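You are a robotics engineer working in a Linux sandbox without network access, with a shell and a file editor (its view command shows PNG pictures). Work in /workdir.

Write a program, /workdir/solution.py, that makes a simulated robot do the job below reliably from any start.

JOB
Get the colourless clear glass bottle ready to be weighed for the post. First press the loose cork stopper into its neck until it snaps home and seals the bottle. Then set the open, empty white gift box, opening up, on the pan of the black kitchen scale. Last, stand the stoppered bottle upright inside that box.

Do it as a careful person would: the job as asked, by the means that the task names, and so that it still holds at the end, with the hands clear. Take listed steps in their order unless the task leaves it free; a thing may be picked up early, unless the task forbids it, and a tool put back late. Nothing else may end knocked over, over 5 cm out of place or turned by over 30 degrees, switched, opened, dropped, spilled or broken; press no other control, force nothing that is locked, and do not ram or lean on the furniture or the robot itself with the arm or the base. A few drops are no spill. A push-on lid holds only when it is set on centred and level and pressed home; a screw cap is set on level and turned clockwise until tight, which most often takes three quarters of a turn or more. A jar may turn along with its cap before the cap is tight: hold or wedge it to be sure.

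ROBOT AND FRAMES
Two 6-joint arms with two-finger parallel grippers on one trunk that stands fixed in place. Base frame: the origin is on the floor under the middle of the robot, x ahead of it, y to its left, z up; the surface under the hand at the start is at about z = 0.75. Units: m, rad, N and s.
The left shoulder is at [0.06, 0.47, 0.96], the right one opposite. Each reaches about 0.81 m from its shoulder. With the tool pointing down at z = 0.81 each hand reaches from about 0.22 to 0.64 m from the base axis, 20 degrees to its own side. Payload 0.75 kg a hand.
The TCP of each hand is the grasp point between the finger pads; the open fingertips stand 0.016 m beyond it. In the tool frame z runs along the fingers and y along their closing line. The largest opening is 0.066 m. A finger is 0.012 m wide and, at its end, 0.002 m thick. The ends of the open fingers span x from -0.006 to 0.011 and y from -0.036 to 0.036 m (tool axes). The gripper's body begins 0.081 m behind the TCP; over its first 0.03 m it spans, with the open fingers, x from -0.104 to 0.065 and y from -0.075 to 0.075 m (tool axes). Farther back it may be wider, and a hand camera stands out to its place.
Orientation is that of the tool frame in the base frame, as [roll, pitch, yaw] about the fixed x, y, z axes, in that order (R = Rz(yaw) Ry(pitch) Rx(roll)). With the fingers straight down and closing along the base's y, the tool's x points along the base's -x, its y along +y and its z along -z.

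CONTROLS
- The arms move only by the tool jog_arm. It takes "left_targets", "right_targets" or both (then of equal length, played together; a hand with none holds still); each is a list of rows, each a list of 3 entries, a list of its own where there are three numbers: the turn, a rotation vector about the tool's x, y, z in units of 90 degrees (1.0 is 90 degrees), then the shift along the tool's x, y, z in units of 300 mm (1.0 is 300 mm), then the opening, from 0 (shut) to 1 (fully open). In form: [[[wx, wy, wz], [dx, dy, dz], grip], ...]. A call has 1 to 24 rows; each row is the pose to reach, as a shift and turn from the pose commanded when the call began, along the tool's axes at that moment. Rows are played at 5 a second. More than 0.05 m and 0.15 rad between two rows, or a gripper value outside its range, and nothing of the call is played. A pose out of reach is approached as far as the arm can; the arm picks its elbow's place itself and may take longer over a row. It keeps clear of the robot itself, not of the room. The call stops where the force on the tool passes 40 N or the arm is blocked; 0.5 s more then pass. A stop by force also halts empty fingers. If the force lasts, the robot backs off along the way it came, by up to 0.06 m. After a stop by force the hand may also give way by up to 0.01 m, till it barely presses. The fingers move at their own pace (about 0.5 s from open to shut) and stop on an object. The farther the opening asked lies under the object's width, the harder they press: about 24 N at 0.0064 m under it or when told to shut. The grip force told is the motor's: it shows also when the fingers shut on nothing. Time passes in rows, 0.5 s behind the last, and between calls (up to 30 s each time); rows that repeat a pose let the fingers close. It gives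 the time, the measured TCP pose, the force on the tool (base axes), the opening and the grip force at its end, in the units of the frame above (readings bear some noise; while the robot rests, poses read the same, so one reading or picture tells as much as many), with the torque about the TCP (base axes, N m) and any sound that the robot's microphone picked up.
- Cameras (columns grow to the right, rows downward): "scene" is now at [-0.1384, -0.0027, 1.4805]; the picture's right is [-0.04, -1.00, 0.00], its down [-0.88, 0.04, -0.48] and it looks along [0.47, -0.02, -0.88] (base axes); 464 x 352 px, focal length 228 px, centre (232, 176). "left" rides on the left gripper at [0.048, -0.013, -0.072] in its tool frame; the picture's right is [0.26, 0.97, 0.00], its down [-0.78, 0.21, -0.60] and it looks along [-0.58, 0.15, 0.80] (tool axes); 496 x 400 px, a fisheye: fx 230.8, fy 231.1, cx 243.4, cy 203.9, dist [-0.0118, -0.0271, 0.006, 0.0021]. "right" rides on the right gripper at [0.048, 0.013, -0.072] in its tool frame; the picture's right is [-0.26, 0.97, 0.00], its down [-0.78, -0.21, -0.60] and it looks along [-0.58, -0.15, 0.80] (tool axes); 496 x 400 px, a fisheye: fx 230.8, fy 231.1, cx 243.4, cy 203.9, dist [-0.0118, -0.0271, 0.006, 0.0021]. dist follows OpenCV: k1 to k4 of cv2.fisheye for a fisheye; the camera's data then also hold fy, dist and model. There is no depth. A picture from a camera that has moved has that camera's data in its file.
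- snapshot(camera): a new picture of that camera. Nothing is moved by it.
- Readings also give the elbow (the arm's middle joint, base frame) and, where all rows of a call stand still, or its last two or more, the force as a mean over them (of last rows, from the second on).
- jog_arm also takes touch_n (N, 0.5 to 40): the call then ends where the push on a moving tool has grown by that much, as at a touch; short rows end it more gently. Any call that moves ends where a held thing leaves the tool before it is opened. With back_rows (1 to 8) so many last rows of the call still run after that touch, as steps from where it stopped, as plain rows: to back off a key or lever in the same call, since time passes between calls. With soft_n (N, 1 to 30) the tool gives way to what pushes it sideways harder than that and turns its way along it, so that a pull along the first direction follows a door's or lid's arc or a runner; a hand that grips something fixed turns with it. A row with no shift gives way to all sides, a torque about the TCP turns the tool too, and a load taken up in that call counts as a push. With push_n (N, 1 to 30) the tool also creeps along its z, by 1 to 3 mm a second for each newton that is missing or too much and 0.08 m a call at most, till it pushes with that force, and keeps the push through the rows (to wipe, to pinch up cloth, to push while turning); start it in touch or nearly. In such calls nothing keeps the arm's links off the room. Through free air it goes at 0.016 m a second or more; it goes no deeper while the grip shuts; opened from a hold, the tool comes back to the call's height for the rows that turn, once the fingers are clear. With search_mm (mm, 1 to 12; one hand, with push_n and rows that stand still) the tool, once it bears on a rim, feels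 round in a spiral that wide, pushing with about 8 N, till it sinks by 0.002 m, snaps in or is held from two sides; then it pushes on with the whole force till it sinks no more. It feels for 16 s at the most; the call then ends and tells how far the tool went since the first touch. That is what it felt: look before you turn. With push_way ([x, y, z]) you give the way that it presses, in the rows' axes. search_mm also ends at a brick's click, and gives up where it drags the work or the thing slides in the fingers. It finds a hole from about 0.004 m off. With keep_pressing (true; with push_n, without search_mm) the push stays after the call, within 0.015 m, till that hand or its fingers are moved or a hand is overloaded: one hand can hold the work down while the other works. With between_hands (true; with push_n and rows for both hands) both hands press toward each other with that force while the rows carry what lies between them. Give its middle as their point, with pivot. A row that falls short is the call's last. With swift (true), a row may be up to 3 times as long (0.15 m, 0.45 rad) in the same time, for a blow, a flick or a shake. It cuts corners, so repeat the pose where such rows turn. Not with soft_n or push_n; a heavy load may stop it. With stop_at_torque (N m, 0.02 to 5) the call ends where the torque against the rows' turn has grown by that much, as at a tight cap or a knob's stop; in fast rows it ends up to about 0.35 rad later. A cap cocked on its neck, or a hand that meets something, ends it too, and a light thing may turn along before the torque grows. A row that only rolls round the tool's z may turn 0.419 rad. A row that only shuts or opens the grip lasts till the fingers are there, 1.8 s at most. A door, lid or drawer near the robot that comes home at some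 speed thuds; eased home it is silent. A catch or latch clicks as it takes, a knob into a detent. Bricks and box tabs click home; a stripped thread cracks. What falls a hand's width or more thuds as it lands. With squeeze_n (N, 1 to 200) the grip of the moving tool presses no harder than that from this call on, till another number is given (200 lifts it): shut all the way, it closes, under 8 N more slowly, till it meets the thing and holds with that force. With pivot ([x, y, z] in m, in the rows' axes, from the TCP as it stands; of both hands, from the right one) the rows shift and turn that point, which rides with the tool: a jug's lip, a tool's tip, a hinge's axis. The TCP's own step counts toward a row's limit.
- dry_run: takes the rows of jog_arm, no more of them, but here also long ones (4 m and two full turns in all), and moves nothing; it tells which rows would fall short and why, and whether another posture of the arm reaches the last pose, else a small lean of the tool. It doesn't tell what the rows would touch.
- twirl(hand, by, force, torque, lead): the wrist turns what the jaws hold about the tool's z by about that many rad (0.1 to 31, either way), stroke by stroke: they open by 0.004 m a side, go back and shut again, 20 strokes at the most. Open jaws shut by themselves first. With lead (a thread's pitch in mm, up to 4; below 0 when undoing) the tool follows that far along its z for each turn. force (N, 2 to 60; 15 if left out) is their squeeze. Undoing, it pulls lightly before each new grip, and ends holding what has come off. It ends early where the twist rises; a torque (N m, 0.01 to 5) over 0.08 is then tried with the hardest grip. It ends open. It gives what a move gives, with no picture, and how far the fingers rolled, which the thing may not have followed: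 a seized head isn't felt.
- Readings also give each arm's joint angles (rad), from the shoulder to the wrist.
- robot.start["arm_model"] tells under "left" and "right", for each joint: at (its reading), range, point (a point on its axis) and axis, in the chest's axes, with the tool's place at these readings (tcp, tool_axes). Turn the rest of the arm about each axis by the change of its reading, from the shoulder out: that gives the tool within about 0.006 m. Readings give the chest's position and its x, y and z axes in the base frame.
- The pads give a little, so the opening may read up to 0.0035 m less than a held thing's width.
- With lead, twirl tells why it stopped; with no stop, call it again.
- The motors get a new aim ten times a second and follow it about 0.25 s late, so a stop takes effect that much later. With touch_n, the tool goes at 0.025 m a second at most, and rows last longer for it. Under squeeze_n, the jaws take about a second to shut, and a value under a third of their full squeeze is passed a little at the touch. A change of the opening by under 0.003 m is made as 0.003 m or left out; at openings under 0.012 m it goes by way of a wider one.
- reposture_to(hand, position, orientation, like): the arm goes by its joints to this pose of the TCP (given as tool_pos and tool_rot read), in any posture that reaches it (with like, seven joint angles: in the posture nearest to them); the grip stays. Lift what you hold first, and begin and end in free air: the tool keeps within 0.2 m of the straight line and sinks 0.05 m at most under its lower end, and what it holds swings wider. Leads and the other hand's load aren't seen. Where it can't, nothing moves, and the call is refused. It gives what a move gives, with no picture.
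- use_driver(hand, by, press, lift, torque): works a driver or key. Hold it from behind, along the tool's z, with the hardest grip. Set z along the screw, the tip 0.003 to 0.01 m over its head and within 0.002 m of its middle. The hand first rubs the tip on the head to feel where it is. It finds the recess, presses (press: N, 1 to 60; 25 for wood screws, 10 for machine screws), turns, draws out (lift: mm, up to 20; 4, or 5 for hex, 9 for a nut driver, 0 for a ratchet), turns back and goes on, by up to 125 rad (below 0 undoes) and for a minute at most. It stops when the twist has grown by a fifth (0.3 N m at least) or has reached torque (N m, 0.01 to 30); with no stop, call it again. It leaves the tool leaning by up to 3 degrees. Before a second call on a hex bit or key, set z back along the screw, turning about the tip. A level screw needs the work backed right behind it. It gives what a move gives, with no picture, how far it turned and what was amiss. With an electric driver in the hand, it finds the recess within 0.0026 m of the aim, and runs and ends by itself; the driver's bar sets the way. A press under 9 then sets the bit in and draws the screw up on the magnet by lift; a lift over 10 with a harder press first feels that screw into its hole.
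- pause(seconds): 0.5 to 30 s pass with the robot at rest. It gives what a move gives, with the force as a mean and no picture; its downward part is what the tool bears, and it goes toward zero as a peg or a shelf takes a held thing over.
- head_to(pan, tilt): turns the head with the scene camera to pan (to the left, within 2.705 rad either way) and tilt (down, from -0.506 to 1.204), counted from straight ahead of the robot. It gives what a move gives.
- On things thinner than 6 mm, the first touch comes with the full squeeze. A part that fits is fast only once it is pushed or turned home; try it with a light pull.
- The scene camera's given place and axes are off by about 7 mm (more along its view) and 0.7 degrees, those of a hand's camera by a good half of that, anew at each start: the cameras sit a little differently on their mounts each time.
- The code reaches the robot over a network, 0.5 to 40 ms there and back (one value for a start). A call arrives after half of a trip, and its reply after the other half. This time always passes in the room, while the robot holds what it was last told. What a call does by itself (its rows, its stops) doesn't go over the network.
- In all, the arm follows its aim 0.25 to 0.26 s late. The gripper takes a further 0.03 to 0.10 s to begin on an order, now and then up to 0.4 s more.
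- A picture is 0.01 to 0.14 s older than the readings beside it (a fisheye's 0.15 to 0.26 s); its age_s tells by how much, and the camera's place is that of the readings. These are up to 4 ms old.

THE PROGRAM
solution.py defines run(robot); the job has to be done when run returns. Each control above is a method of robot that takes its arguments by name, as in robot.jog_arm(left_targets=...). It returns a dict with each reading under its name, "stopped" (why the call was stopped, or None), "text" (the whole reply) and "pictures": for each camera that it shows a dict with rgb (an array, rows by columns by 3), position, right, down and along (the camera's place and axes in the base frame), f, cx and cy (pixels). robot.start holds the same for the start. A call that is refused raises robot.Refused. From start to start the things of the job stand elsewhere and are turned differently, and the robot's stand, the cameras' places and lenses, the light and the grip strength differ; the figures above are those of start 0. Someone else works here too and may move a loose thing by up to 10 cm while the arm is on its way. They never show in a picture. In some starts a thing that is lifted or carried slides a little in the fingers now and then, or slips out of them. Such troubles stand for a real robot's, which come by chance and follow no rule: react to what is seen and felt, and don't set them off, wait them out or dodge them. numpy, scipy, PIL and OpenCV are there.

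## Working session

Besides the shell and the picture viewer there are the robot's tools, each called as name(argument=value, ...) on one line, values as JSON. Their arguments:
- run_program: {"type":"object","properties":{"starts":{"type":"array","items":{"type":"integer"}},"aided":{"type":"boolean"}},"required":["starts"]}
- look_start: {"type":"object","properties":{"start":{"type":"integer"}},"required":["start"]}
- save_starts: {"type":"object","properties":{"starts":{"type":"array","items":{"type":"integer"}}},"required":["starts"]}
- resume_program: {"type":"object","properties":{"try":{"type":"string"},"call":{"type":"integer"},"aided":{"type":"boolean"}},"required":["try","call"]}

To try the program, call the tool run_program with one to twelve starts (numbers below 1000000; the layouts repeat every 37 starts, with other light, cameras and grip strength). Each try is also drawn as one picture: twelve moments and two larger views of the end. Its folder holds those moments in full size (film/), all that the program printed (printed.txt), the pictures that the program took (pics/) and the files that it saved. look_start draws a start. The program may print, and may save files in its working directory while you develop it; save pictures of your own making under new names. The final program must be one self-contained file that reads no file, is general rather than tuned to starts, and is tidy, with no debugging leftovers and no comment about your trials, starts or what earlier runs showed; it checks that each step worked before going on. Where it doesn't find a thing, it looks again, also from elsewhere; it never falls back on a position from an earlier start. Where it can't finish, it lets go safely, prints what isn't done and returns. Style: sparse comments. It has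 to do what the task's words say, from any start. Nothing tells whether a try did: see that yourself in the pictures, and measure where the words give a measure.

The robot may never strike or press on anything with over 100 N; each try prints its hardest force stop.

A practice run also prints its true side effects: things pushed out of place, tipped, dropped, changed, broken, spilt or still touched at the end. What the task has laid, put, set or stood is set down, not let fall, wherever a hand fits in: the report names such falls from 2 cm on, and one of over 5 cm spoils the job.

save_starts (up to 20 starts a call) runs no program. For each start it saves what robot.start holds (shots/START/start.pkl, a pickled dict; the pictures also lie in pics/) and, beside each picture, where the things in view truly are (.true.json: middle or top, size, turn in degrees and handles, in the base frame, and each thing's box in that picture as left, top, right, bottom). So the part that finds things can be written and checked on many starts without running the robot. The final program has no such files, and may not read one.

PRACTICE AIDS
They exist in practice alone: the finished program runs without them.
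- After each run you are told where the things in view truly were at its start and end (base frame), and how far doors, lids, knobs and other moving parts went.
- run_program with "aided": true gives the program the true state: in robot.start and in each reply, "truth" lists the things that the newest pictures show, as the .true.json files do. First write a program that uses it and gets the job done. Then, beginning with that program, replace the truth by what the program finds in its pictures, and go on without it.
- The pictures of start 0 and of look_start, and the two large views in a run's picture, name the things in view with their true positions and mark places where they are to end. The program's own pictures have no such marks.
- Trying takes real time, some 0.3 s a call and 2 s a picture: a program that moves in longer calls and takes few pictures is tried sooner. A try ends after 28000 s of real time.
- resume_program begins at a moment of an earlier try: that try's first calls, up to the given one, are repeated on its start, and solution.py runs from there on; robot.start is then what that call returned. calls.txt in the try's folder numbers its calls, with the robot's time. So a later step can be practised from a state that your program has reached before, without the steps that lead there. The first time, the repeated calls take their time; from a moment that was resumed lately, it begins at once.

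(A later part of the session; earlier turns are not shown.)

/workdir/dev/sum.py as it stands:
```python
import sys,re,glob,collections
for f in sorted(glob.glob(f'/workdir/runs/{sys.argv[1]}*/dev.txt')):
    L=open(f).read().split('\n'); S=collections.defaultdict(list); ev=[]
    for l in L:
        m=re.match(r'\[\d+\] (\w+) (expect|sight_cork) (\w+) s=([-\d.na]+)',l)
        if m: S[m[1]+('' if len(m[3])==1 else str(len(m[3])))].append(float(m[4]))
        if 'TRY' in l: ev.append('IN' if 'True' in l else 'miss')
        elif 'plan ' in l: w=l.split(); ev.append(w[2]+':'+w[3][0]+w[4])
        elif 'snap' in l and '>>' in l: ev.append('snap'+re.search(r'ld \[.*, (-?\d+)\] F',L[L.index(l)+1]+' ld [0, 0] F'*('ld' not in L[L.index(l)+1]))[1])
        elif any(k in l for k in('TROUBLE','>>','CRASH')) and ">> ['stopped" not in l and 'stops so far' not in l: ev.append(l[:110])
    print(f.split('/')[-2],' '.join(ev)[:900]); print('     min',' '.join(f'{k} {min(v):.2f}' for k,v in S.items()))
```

run_program(starts=[57,58,59,60,61,62,63,64,65,66,67,68], aided=true)

```text
start 57: the program ran to its end; ended at 381 s after 309 calls; force stops 0; side effects: none; picture: runs/022_start57/film.png
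truly, at the start (base frame, m): clear gift bottle middle [0.244, 0.057, 0.888], turned -148.0 degrees; gift box middle [0.514, 0.074, 0.776], turned 3.0 degrees; kitchen scale pan top [0.368, -0.13, 0.768], turned -90.0 degrees; gift box top [0.514, 0.074, 0.754], turned 3.0 degrees; clear gift bottle stopper middle [0.32, 0.17, 0.764], turned -90.0 degrees; kitchen scale tare button middle [0.264, -0.185, 0.769], slid to -0.0 (shut 0.0, open 0.002); kitchen scale middle [0.35, -0.13, 0.759], turned -90.0 degrees
truly, at the end (base frame, m): clear gift bottle middle [0.37, -0.134, 0.91], turned -178.0 degrees; gift box middle [0.37, -0.132, 0.794], turned 2.0 degrees; kitchen scale pan top [0.368, -0.13, 0.768], turned -90.0 degrees; gift box top [0.37, -0.132, 0.772], turned 2.0 degrees; clear gift bottle stopper middle [0.37, -0.134, 1.047], turned -106.0 degrees; silver rhinestone strip middle [0.552, -0.37, 0.751], its own corners [[0.446, -0.333, 0.751], [0.442, -0.348, 0.751], [0.661, -0.399, 0.751], [0.665, -0.384, 0.751]], 100% lying open; sponge middle [0.6, 0.35, 0.766]; dial middle [0.61, 0.205, 0.798], turned to 0.0 degrees (shut 0.0, open 355.0); kitchen scale tare button middle [0.264, -0.185, 0.769], slid to -0.0 (shut 0.0, open 0.002); kitchen scale middle [0.35, -0.13, 0.759], turned -90.0 degrees; kitchen timer middle [0.61, 0.205, 0.767], turned -80.0 degrees
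truly, parts that move: kitchen scale tare button slides from 0 (shut) to 2 (open) mm: -0 at the start, -0 to -0 on the way, -0 at the end; dial turns from 0 (shut) to 355 (open) degrees: 0 at the start, 0 to 0 on the way, 0 at the end
Looking again: the box is not where it was.
Done: the corked bottle stands in the box on the scale.

start 58: the program ran to its end; ended at 269 s after 231 calls; force stops 0; side effects: none; picture: runs/022_start58/film.png
truly, at the start (base frame, m): clear gift bottle middle [0.294, 0.028, 0.888], turned -28.0 degrees; gift box middle [0.439, 0.044, 0.776], turned 4.0 degrees; kitchen scale pan top [0.368, -0.13, 0.768], turned -90.0 degrees; gift box top [0.439, 0.044, 0.754], turned 4.0 degrees; kitchen scale tare button middle [0.264, -0.185, 0.769], slid to -0.0 (shut 0.0, open 0.002); clear gift bottle stopper middle [0.32, 0.17, 0.764], turned -90.0 degrees; kitchen scale middle [0.35, -0.13, 0.759], turned -90.0 degrees
truly, at the end (base frame, m): clear gift bottle middle [0.377, -0.119, 0.91], turned -5.0 degrees; gift box middle [0.371, -0.124, 0.794], turned -1.0 degrees; kitchen scale pan top [0.368, -0.13, 0.768], turned -90.0 degrees; gift box top [0.371, -0.124, 0.772], turned -1.0 degrees; clear gift bottle stopper middle [0.377, -0.119, 1.047], turned -77.0 degrees; silver rhinestone strip middle [0.552, -0.37, 0.751], its own corners [[0.446, -0.333, 0.751], [0.442, -0.348, 0.751], [0.661, -0.399, 0.751], [0.665, -0.384, 0.751]], 100% lying open; kitchen scale tare button middle [0.264, -0.185, 0.769], slid to -0.0 (shut 0.0, open 0.002); sponge middle [0.6, 0.35, 0.766]; dial middle [0.61, 0.205, 0.798], turned to 0.0 degrees (shut 0.0, open 355.0); kitchen scale middle [0.35, -0.13, 0.759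], turned -90.0 degrees
truly, parts that move: kitchen scale tare button slides from 0 (shut) to 2 (open) mm: -0 at the start, -0 to -0 on the way, -0 at the end; dial turns from 0 (shut) to 355 (open) degrees: 0 at the start, 0 to 0 on the way, 0 at the end
Done: the corked bottle stands in the box on the scale.

start 59: the program ran to its end; ended at 275 s after 236 calls; force stops 0; side effects: none; picture: runs/022_start59/film.png
truly, at the start (base frame, m): clear gift bottle middle [0.246, 0.181, 0.888], turned -86.0 degrees; gift box middle [0.468, 0.126, 0.776], turned -65.0 degrees; kitchen scale pan top [0.368, -0.08, 0.768], turned -90.0 degrees; gift box top [0.468, 0.126, 0.754], turned -65.0 degrees; clear gift bottle stopper middle [0.32, 0.22, 0.764], turned -90.0 degrees; dial middle [0.61, 0.255, 0.798], turned to 0.0 degrees (shut 0.0, open 355.0)
truly, at the end (base frame, m): clear gift bottle middle [0.373, -0.074, 0.91], turned -97.0 degrees; gift box middle [0.373, -0.08, 0.794], turned -90.0 degrees; kitchen scale pan top [0.368, -0.08, 0.768], turned -90.0 degrees; gift box top [0.373, -0.08, 0.772], turned -90.0 degrees; clear gift bottle stopper middle [0.373, -0.074, 1.047], turned -25.0 degrees; dial middle [0.61, 0.255, 0.798], turned to 0.0 degrees (shut 0.0, open 355.0); silver rhinestone strip middle [0.552, -0.32, 0.751], its own corners [[0.446, -0.283, 0.751], [0.442, -0.298, 0.751], [0.661, -0.349, 0.751], [0.665, -0.334, 0.751]], 100% lying open; sponge middle [0.6, 0.4, 0.766]; kitchen timer middle [0.61, 0.255, 0.767], turned -80.0 degrees; kitchen scale tare button middle [0.264, -0.135, 0.769], slid to -0.0 (shut 0.0, open 0.002)
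truly, parts that move: dial turns from 0 (shut) to 355 (open) degrees: 0 at the start, 0 to 0 on the way, 0 at the end; kitchen scale tare button slides from 0 (shut) to 2 (open) mm: -0 at the start, -0 to -0 on the way, -0 at the end
Done: the corked bottle stands in the box on the scale.

start 60: the program ran to its end; ended at 294 s after 243 calls; force stops 0; side effects: none; picture: runs/022_start60/film.png
truly, at the start (base frame, m): clear gift bottle middle [0.269, 0.146, 0.888], turned 71.0 degrees; gift box middle [0.5, 0.168, 0.776], turned -180.0 degrees; kitchen scale pan top [0.418, -0.08, 0.768], turned -90.0 degrees; gift box top [0.5, 0.168, 0.754], turned -180.0 degrees; clear gift bottle stopper middle [0.37, 0.22, 0.764], turned -90.0 degrees
truly, at the end (base frame, m): clear gift bottle middle [0.421, -0.09, 0.91], turned 77.0 degrees; gift box middle [0.42, -0.086, 0.794], turned -180.0 degrees; kitchen scale pan top [0.418, -0.08, 0.768], turned -90.0 degrees; gift box top [0.42, -0.086, 0.772], turned -180.0 degrees; clear gift bottle stopper middle [0.421, -0.09, 1.047], turned -66.0 degrees; dial middle [0.66, 0.255, 0.798], turned to 0.0 degrees (shut 0.0, open 355.0); kitchen scale tare button middle [0.314, -0.135, 0.769], slid to -0.0 (shut 0.0, open 0.002); silver rhinestone strip middle [0.602, -0.32, 0.751], its own corners [[0.496, -0.283, 0.751], [0.492, -0.298, 0.751], [0.711, -0.349, 0.751], [0.715, -0.334, 0.751]], 100% lying open; sponge middle [0.65, 0.4, 0.766]
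truly, parts that move: dial turns from 0 (shut) to 355 (open) degrees: 0 at the start, 0 to 0 on the way, 0 at the end; kitchen scale tare button slides from 0 (shut) to 2 (open) mm: -0 at the start, -0 to -0 on the way, -0 at the end
Done: the corked bottle stands in the box on the scale.

start 61: the program ran to its end; ended at 345 s after 305 calls; force stops 0; side effects: none; picture: runs/022_start61/film.png
truly, at the start (base frame, m): clear gift bottle middle [0.348, 0.072, 0.888], turned 91.0 degrees; gift box middle [0.501, 0.108, 0.776], turned -108.0 degrees; kitchen scale pan top [0.368, -0.08, 0.768], turned -90.0 degrees; gift box top [0.501, 0.108, 0.754], turned -108.0 degrees; clear gift bottle stopper middle [0.32, 0.22, 0.764], turned -90.0 degrees; kitchen scale tare button middle [0.264, -0.135, 0.769], slid to -0.0 (shut 0.0, open 0.002); kitchen scale middle [0.35, -0.08, 0.759], turned -90.0 degrees
truly, at the end (base frame, m): clear gift bottle middle [0.342, 0.072, 0.888], turned 81.0 degrees; gift box middle [0.37, -0.145, 0.794], turned -102.0 degrees; kitchen scale pan top [0.368, -0.08, 0.768], turned -90.0 degrees; gift box top [0.37, -0.145, 0.772], turned -102.0 degrees; clear gift bottle stopper middle [0.342, 0.072, 1.025], turned -62.0 degrees; dial middle [0.61, 0.255, 0.798], turned to 0.0 degrees (shut 0.0, open 355.0); silver rhinestone strip middle [0.552, -0.32, 0.751], its own corners [[0.446, -0.283, 0.751], [0.442, -0.298, 0.751], [0.661, -0.349, 0.751], [0.665, -0.334, 0.751]], 100% lying open; sponge middle [0.6, 0.4, 0.766]; kitchen timer middle [0.61, 0.255, 0.767], turned -80.0 degrees; kitchen scale tare button middle [0.264, -0.135, 0.769], slid to -0.0 (shut 0.0, open 0.002)
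truly, parts that move: kitchen scale tare button slides from 0 (shut) to 2 (open) mm: -0 at the start, -0 to -0 on the way, -0 at the end; dial turns from 0 (shut) to 355 (open) degrees: 0 at the start, 0 to 0 on the way, 0 at the end
Looking again: the box is not where it was.
Looking again: the right hand did not get to its place.
Looking again: the right hand did not get to its place.
Looking again: the right hand did not get to its place.
Looking again: the right hand did not get to its place.
Looking again: the right hand did not get to its place.
Looking again: the right hand did not get to its place.
Looking again: the right hand did not get to its place.
Looking again: the right hand did not get to its place.
Looking again: the right hand did not get to its place.
Looking again: the right hand did not get to its place.
Looking again: the right hand did not get to its place.
Not done: the bottle was not seen standing in the box.

start 62: the program ran to its end; ended at 277 s after 238 calls; force stops 0; side effects: none; picture: runs/022_start62/film.png
truly, at the start (base frame, m): clear gift bottle middle [0.242, 0.15, 0.888], turned 172.0 degrees; gift box middle [0.472, 0.177, 0.776], turned 148.0 degrees; kitchen scale pan top [0.368, -0.08, 0.768], turned -90.0 degrees; gift box top [0.472, 0.177, 0.754], turned 148.0 degrees; clear gift bottle stopper middle [0.32, 0.22, 0.764], turned -90.0 degrees
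truly, at the end (base frame, m): clear gift bottle middle [0.373, -0.083, 0.91], turned 166.0 degrees; gift box middle [0.369, -0.079, 0.794], turned 165.0 degrees; kitchen scale pan top [0.368, -0.08, 0.768], turned -90.0 degrees; gift box top [0.369, -0.079, 0.772], turned 165.0 degrees; clear gift bottle stopper middle [0.373, -0.083, 1.047], turned -51.0 degrees; dial middle [0.61, 0.255, 0.798], turned to 0.0 degrees (shut 0.0, open 355.0); sponge middle [0.6, 0.4, 0.766]; silver rhinestone strip middle [0.552, -0.32, 0.751], its own corners [[0.446, -0.283, 0.751], [0.442, -0.298, 0.751], [0.661, -0.349, 0.751], [0.665, -0.334, 0.751]], 100% lying open; kitchen timer middle [0.61, 0.255, 0.767], turned -80.0 degrees; kitchen scale tare button middle [0.264, -0.135, 0.769], slid to -0.0 (shut 0.0, open 0.002)
truly, parts that move: dial turns from 0 (shut) to 355 (open) degrees: 0 at the start, 0 to 0 on the way, 0 at the end; kitchen scale tare button slides from 0 (shut) to 2 (open) mm: -0 at the start, -0 to -0 on the way, -0 at the end
Done: the corked bottle stands in the box on the scale.

start 63: the program ran to its end; ended at 454 s after 388 calls; force stops 0; side effects: none; picture: runs/022_start63/film.png
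truly, at the start (base frame, m): clear gift bottle middle [0.355, 0.07, 0.888], turned -48.0 degrees; gift box middle [0.536, 0.194, 0.776], turned -106.0 degrees; kitchen scale pan top [0.418, -0.08, 0.768], turned -90.0 degrees; gift box top [0.536, 0.194, 0.754], turned -106.0 degrees; kitchen scale tare button middle [0.314, -0.135, 0.769], slid to -0.0 (shut 0.0, open 0.002); clear gift bottle stopper middle [0.37, 0.22, 0.764], turned -90.0 degrees; kitchen scale middle [0.4, -0.08, 0.759], turned -90.0 degrees
truly, at the end (base frame, m): clear gift bottle middle [0.387, -0.08, 0.91], turned -88.0 degrees; gift box middle [0.384, -0.079, 0.794], turned -91.0 degrees; kitchen scale pan top [0.418, -0.08, 0.768], turned -90.0 degrees; gift box top [0.384, -0.079, 0.772], turned -91.0 degrees; clear gift bottle stopper middle [0.387, -0.08, 1.047], turned -106.0 degrees; silver rhinestone strip middle [0.602, -0.32, 0.751], its own corners [[0.496, -0.284, 0.751], [0.492, -0.298, 0.751], [0.711, -0.349, 0.751], [0.715, -0.334, 0.751]], 100% lying open; kitchen scale tare button middle [0.314, -0.135, 0.769], slid to -0.0 (shut 0.0, open 0.002); dial middle [0.66, 0.255, 0.798], turned to 0.0 degrees (shut 0.0, open 355.0); sponge middle [0.65, 0.4, 0.766]
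truly, parts that move: kitchen scale tare button slides from 0 (shut) to 2 (open) mm: -0 at the start, -0 to -0 on the way, -0 at the end; dial turns from 0 (shut) to 355 (open) degrees: 0 at the start, 0 to 0 on the way, 0 at the end
Looking again: stopped in row 12 (right hand): the held thing left the tool.
Done: the corked bottle stands in the box on the scale.

start 64: the program ran to its end; ended at 338 s after 302 calls; force stops 0; side effects: none; picture: runs/022_start64/film.png
truly, at the start (base frame, m): clear gift bottle middle [0.233, 0.087, 0.888], turned 7.0 degrees; gift box middle [0.412, 0.092, 0.776], turned 155.0 degrees; kitchen scale pan top [0.318, -0.08, 0.768], turned -90.0 degrees; gift box top [0.412, 0.092, 0.754], turned 155.0 degrees; clear gift bottle stopper middle [0.27, 0.22, 0.764], turned -90.0 degrees; dial middle [0.56, 0.255, 0.798], turned to 0.0 degrees (shut 0.0, open 355.0)
truly, at the end (base frame, m): clear gift bottle middle [0.328, -0.08, 0.91], turned 1.0 degrees; gift box middle [0.32, -0.078, 0.794], turned 179.0 degrees; kitchen scale pan top [0.318, -0.08, 0.768], turned -90.0 degrees; gift box top [0.32, -0.078, 0.772], turned 179.0 degrees; clear gift bottle stopper middle [0.328, -0.08, 1.047], turned -17.0 degrees; dial middle [0.56, 0.255, 0.798], turned to 0.0 degrees (shut 0.0, open 355.0); silver rhinestone strip middle [0.502, -0.32, 0.751], its own corners [[0.396, -0.283, 0.751], [0.392, -0.298, 0.751], [0.611, -0.349, 0.751], [0.615, -0.334, 0.751]], 100% lying open; sponge middle [0.55, 0.4, 0.766]; kitchen timer middle [0.56, 0.255, 0.767], turned -80.0 degrees; gold bottle middle [0.648, -0.222, 0.782], turned -90.0 degrees
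truly, parts that move: dial turns from 0 (shut) to 355 (open) degrees: 0 at the start, 0 to 0 on the way, 0 at the end; kitchen scale tare button slides from 0 (shut) to 2 (open) mm: -0 at the start, -0 to -0 on the way, -0 at the end
Done: the corked bottle stands in the box on the scale.

start 65: the program ran to its end; ended at 286 s after 250 calls; force stops 1, the hardest at 40 N; side effects: none; picture: runs/022_start65/film.png
truly, at the start (base frame, m): clear gift bottle middle [0.314, 0.077, 0.888], turned 96.0 degrees; gift box middle [0.516, 0.04, 0.776], turned 76.0 degrees; kitchen scale pan top [0.418, -0.13, 0.768], turned -90.0 degrees; gift box top [0.516, 0.04, 0.754], turned 76.0 degrees; clear gift bottle stopper middle [0.37, 0.17, 0.764], turned -90.0 degrees; kitchen scale tare button middle [0.314, -0.185, 0.769], slid to -0.0 (shut 0.0, open 0.002); kitchen scale middle [0.4, -0.13, 0.759], turned -90.0 degrees
truly, at the end (base frame, m): clear gift bottle middle [0.424, -0.127, 0.91], turned 85.0 degrees; gift box middle [0.42, -0.133, 0.794], turned 90.0 degrees; kitchen scale pan top [0.418, -0.13, 0.768], turned -90.0 degrees; gift box top [0.42, -0.133, 0.772], turned 90.0 degrees; clear gift bottle stopper middle [0.424, -0.127, 1.047], turned -67.0 degrees; kitchen scale tare button middle [0.314, -0.185, 0.769], slid to -0.0 (shut 0.0, open 0.002); silver rhinestone strip middle [0.602, -0.37, 0.751], its own corners [[0.496, -0.333, 0.751], [0.492, -0.348, 0.751], [0.711, -0.399, 0.751], [0.715, -0.384, 0.751]], 100% lying open; kitchen scale middle [0.4, -0.13, 0.759], turned -90.0 degrees; sponge middle [0.65, 0.35, 0.766]; dial middle [0.66, 0.205, 0.798], turned to 0.0 degrees (shut 0.0, open 355.0)
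truly, parts that move: kitchen scale tare button slides from 0 (shut) to 2 (open) mm: -0 at the start, -0 to -0 on the way, -0 at the end; dial turns from 0 (shut) to 355 (open) degrees: 0 at the start, 0 to 0 on the way, 0 at the end
Done: the corked bottle stands in the box on the scale.

start 66: the program ran to its end; ended at 419 s after 340 calls; force stops 0; side effects: none; picture: runs/022_start66/film.png
truly, at the start (base frame, m): clear gift bottle middle [0.352, 0.152, 0.888], turned 162.0 degrees; gift box middle [0.463, 0.14, 0.776], turned 174.0 degrees; kitchen scale pan top [0.368, -0.08, 0.768], turned -90.0 degrees; gift box top [0.463, 0.14, 0.754], turned 174.0 degrees; clear gift bottle stopper middle [0.32, 0.22, 0.764], turned -90.0 degrees
truly, at the end (base frame, m): clear gift bottle middle [0.366, -0.084, 0.91], turned 176.0 degrees; gift box middle [0.368, -0.082, 0.794], turned 180.0 degrees; kitchen scale pan top [0.368, -0.08, 0.768], turned -90.0 degrees; gift box top [0.368, -0.082, 0.772], turned 180.0 degrees; clear gift bottle stopper middle [0.366, -0.084, 1.047], turned -40.0 degrees; dial middle [0.61, 0.255, 0.798], turned to 0.0 degrees (shut 0.0, open 355.0); silver rhinestone strip middle [0.552, -0.32, 0.751], its own corners [[0.446, -0.283, 0.751], [0.442, -0.298, 0.751], [0.661, -0.349, 0.751], [0.665, -0.334, 0.751]], 100% lying open; sponge middle [0.6, 0.4, 0.766]; kitchen timer middle [0.61, 0.255, 0.767], turned -80.0 degrees; kitchen scale tare button middle [0.264, -0.135, 0.769], slid to -0.0 (shut 0.0, open 0.002)
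truly, parts that move: dial turns from 0 (shut) to 355 (open) degrees: 0 at the start, 0 to 0 on the way, 0 at the end; kitchen scale tare button slides from 0 (shut) to 2 (open) mm: -0 at the start, -0 to -0 on the way, -0 at the end
Looking again: the box is not where it was.
Done: the corked bottle stands in the box on the scale.

start 67: the program ran to its end; ended at 353 s after 289 calls; force stops 0; side effects: none; picture: runs/022_start67/film.png
truly, at the start (base frame, m): clear gift bottle middle [0.245, 0.174, 0.888], turned 23.0 degrees; gift box middle [0.476, 0.05, 0.776], turned 78.0 degrees; kitchen scale pan top [0.368, -0.13, 0.768], turned -90.0 degrees; gift box top [0.476, 0.05, 0.754], turned 78.0 degrees; kitchen scale tare button middle [0.264, -0.185, 0.769], slid to -0.0 (shut 0.0, open 0.002); kitchen scale middle [0.35, -0.13, 0.759], turned -90.0 degrees; clear gift bottle stopper middle [0.32, 0.17, 0.764], turned -90.0 degrees
truly, at the end (base frame, m): clear gift bottle middle [0.368, -0.127, 0.91], turned 2.0 degrees; gift box middle [0.367, -0.131, 0.794], turned 90.0 degrees; kitchen scale pan top [0.368, -0.13, 0.768], turned -90.0 degrees; gift box top [0.367, -0.131, 0.772], turned 90.0 degrees; clear gift bottle stopper middle [0.368, -0.127, 1.047], turned 2.0 degrees; silver rhinestone strip middle [0.552, -0.37, 0.751], its own corners [[0.446, -0.333, 0.751], [0.442, -0.348, 0.751], [0.661, -0.399, 0.751], [0.665, -0.384, 0.751]], 100% lying open; kitchen scale tare button middle [0.264, -0.185, 0.769], slid to -0.0 (shut 0.0, open 0.002); sponge middle [0.6, 0.35, 0.766]; dial middle [0.61, 0.205, 0.798], turned to 0.0 degrees (shut 0.0, open 355.0); kitchen scale middle [0.35, -0.13, 0.759],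 turned -90.0 degrees
truly, parts that move: kitchen scale tare button slides from 0 (shut) to 2 (open) mm: -0 at the start, -0 to -0 on the way, -0 at the end; dial turns from 0 (shut) to 355 (open) degrees: 0 at the start, 0 to 0 on the way, 0 at the end
Looking again: the bottle was not found.
Done: the corked bottle stands in the box on the scale.

start 68: the program ran to its end; ended at 295 s after 246 calls; force stops 0; side effects: none; picture: runs/022_start68/film.png
truly, at the start (base frame, m): clear gift bottle middle [0.331, 0.098, 0.888], turned 142.0 degrees; gift box middle [0.478, 0.092, 0.776], turned 59.0 degrees; kitchen scale pan top [0.368, -0.13, 0.768], turned -90.0 degrees; clear gift bottle stopper middle [0.32, 0.17, 0.764], turned -90.0 degrees; kitchen scale tare button middle [0.264, -0.185, 0.769], slid to -0.0 (shut 0.0, open 0.002); kitchen scale middle [0.35, -0.13, 0.759], turned -90.0 degrees
truly, at the end (base frame, m): clear gift bottle middle [0.365, -0.12, 0.91], turned 87.0 degrees; gift box middle [0.368, -0.125, 0.794], turned 90.0 degrees; kitchen scale pan top [0.368, -0.13, 0.768], turned -90.0 degrees; gift box top [0.368, -0.125, 0.772], turned 90.0 degrees; clear gift bottle stopper middle [0.365, -0.12, 1.047], turned -112.0 degrees; silver rhinestone strip middle [0.552, -0.37, 0.751], its own corners [[0.446, -0.333, 0.751], [0.442, -0.348, 0.751], [0.661, -0.399, 0.751], [0.665, -0.384, 0.751]], 100% lying open; sponge middle [0.6, 0.35, 0.766]; kitchen scale tare button middle [0.264, -0.185, 0.769], slid to -0.0 (shut 0.0, open 0.002); dial middle [0.61, 0.205, 0.798], turned to 0.0 degrees (shut 0.0, open 355.0); kitchen scale middle [0.35, -0.13, 0.759], turned -90.0 degrees
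truly, parts that move: kitchen scale tare button slides from 0 (shut) to 2 (open) mm: -0 at the start, -0 to -0 on the way, -0 at the end; dial turns from 0 (shut) to 355 (open) degrees: 0 at the start, 0 to 0 on the way, 0 at the end
Done: the corked bottle stands in the box on the scale.
```

```bash
cd /workdir && ls && wc -l src/* && python3 dev/sum.py 022
```

```text
dev
dump.py
keep
mont.py
mont2.py
old
pics
runs
shots
solution.py
src
start0
v
  165 src/10_geometry.py
  168 src/20_views.py
  264 src/30_things.py
  282 src/40_motion.py
  145 src/50_plans.py
  375 src/60_job.py
 1399 total
022_start57 cork:l20 IN press:l0 snap-22 box:r50 [147] TROUBLE the box is not where it was box:r50 bottle:r40
     min cork 0.85 bottle2 0.53 neck 0.62 corked 0.63 box 0.77 box3 0.88 scale3 0.88 box2 1.14 boxed3 0.56
022_start58 cork:l14 IN press:l10 snap-27 box:r50 bottle:r50
     min cork 0.86 bottle2 0.78 neck 0.75 corked 0.78 box 1.20 box3 0.84 scale3 0.91 box2 1.03 boxed3 0.53
022_start59 cork:l44 IN press:l0 snap-18 box:r50 bottle:l70
     min cork 0.89 bottle2 0.57 neck 0.79 corked 0.82 box 1.03 box3 1.03 scale3 0.85 box2 1.03 boxed3 0.59
022_start60 cork:l20 IN press:l0 snap-33 box:l50 bottle:l80
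     min cork 0.79 bottle2 0.75 neck 0.73 corked 0.78 box 1.24 box3 0.82 scale3 0.95 box2 1.07 boxed3 0.61
022_start61 cork:l20 IN press:l10 snap-21 relay:l10 box:r40 bottle:r50 [260] TROUBLE the box is not where it was [264] TROUBLE the right hand did not get to its place [267] TROUBLE the right hand did not get to its place [270] TROUBLE the right hand did not get to its place [274] TROUBLE the right hand did not get to its place [278] TROUBLE the right hand did not get to its place [281] TROUBLE the right hand did not get to its place [285] TROUBLE the right hand did not get to its place [288] TROUBLE the right hand did not get to its place [291] TROUBLE the right hand did not get to its place [294] TROUBLE the right hand did not get to its place [297] TROUBLE the right hand did not get to its place [300] TROUBLE the right hand did not get to its place
     min cork 0.77 bottle2 0.62 neck 0.77 corked 0.82 box 1.18 box3 0.77 scale3 0.84 box2 0.11
022_start62 cork:l35 IN press:l0 snap-29 box:l50 bottle:l60
     min cork 0.91 bottle2 0.64 neck 0.73 corked 0.70 box 1.08 box3 0.82 scale3 0.90 box2 1.00 boxed3 0.64
022_start63 cork:l20 IN press:l10 snap-30 relay:l40 box:r50 [213] TROUBLE stopped in row 12 (right hand): the held thing left the tool box:r10 bottle:r50
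     min cork 0.74 bottle2 0.57 neck 0.72 corked 0.69 box 0.98 box3 0.69 scale3 0.84 box2 0.95 boxed3 0.58
022_start64 cork:l20 miss IN press:l0 snap0 box:r30 bottle:r50
     min cork 0.85 bottle2 0.52 neck 0.64 corked 0.78 box 1.19 box3 0.80 scale3 0.78 box2 0.87 boxed3 0.69
022_start65 cork:l35 IN press:l0 snap0 [132] TROUBLE stopped in row 1 (left hand): the force on the tool passed its limit at 40 N (the readings are f box:r40 bottle:r50
     min cork 0.80 bottle2 0.74 neck 0.67 corked 0.77 box 1.02 box3 0.72 scale3 0.85 box2 0.98 boxed3 0.57
022_start66 cork:l44 miss IN press:l0 snap-21 relay:l30 [185] TROUBLE the box is not where it was box:r40 bottle:l60
     min cork 0.91 bottle2 0.65 neck 0.76 corked 0.71 box 0.18 box3 0.88 scale3 0.83 box2 0.92 boxed3 0.53
022_start67 [51] TROUBLE the bottle was not found cork:l47 IN press:l0 snap-20 box:r30 bottle:r80
     min cork 0.89 bottle2 0.63 neck 0.82 corked 0.77 box 1.04 box3 0.96 scale3 0.99 box2 1.05 boxed3 0.64
022_start68 cork:l47 IN press:l0 snap-24 box:r40 bottle:r60
     min cork 0.87 bottle2 0.70 neck 0.75 corked 0.81 box 1.20 box3 0.82 scale3 0.81 box2 0.98 boxed3 0.57
```

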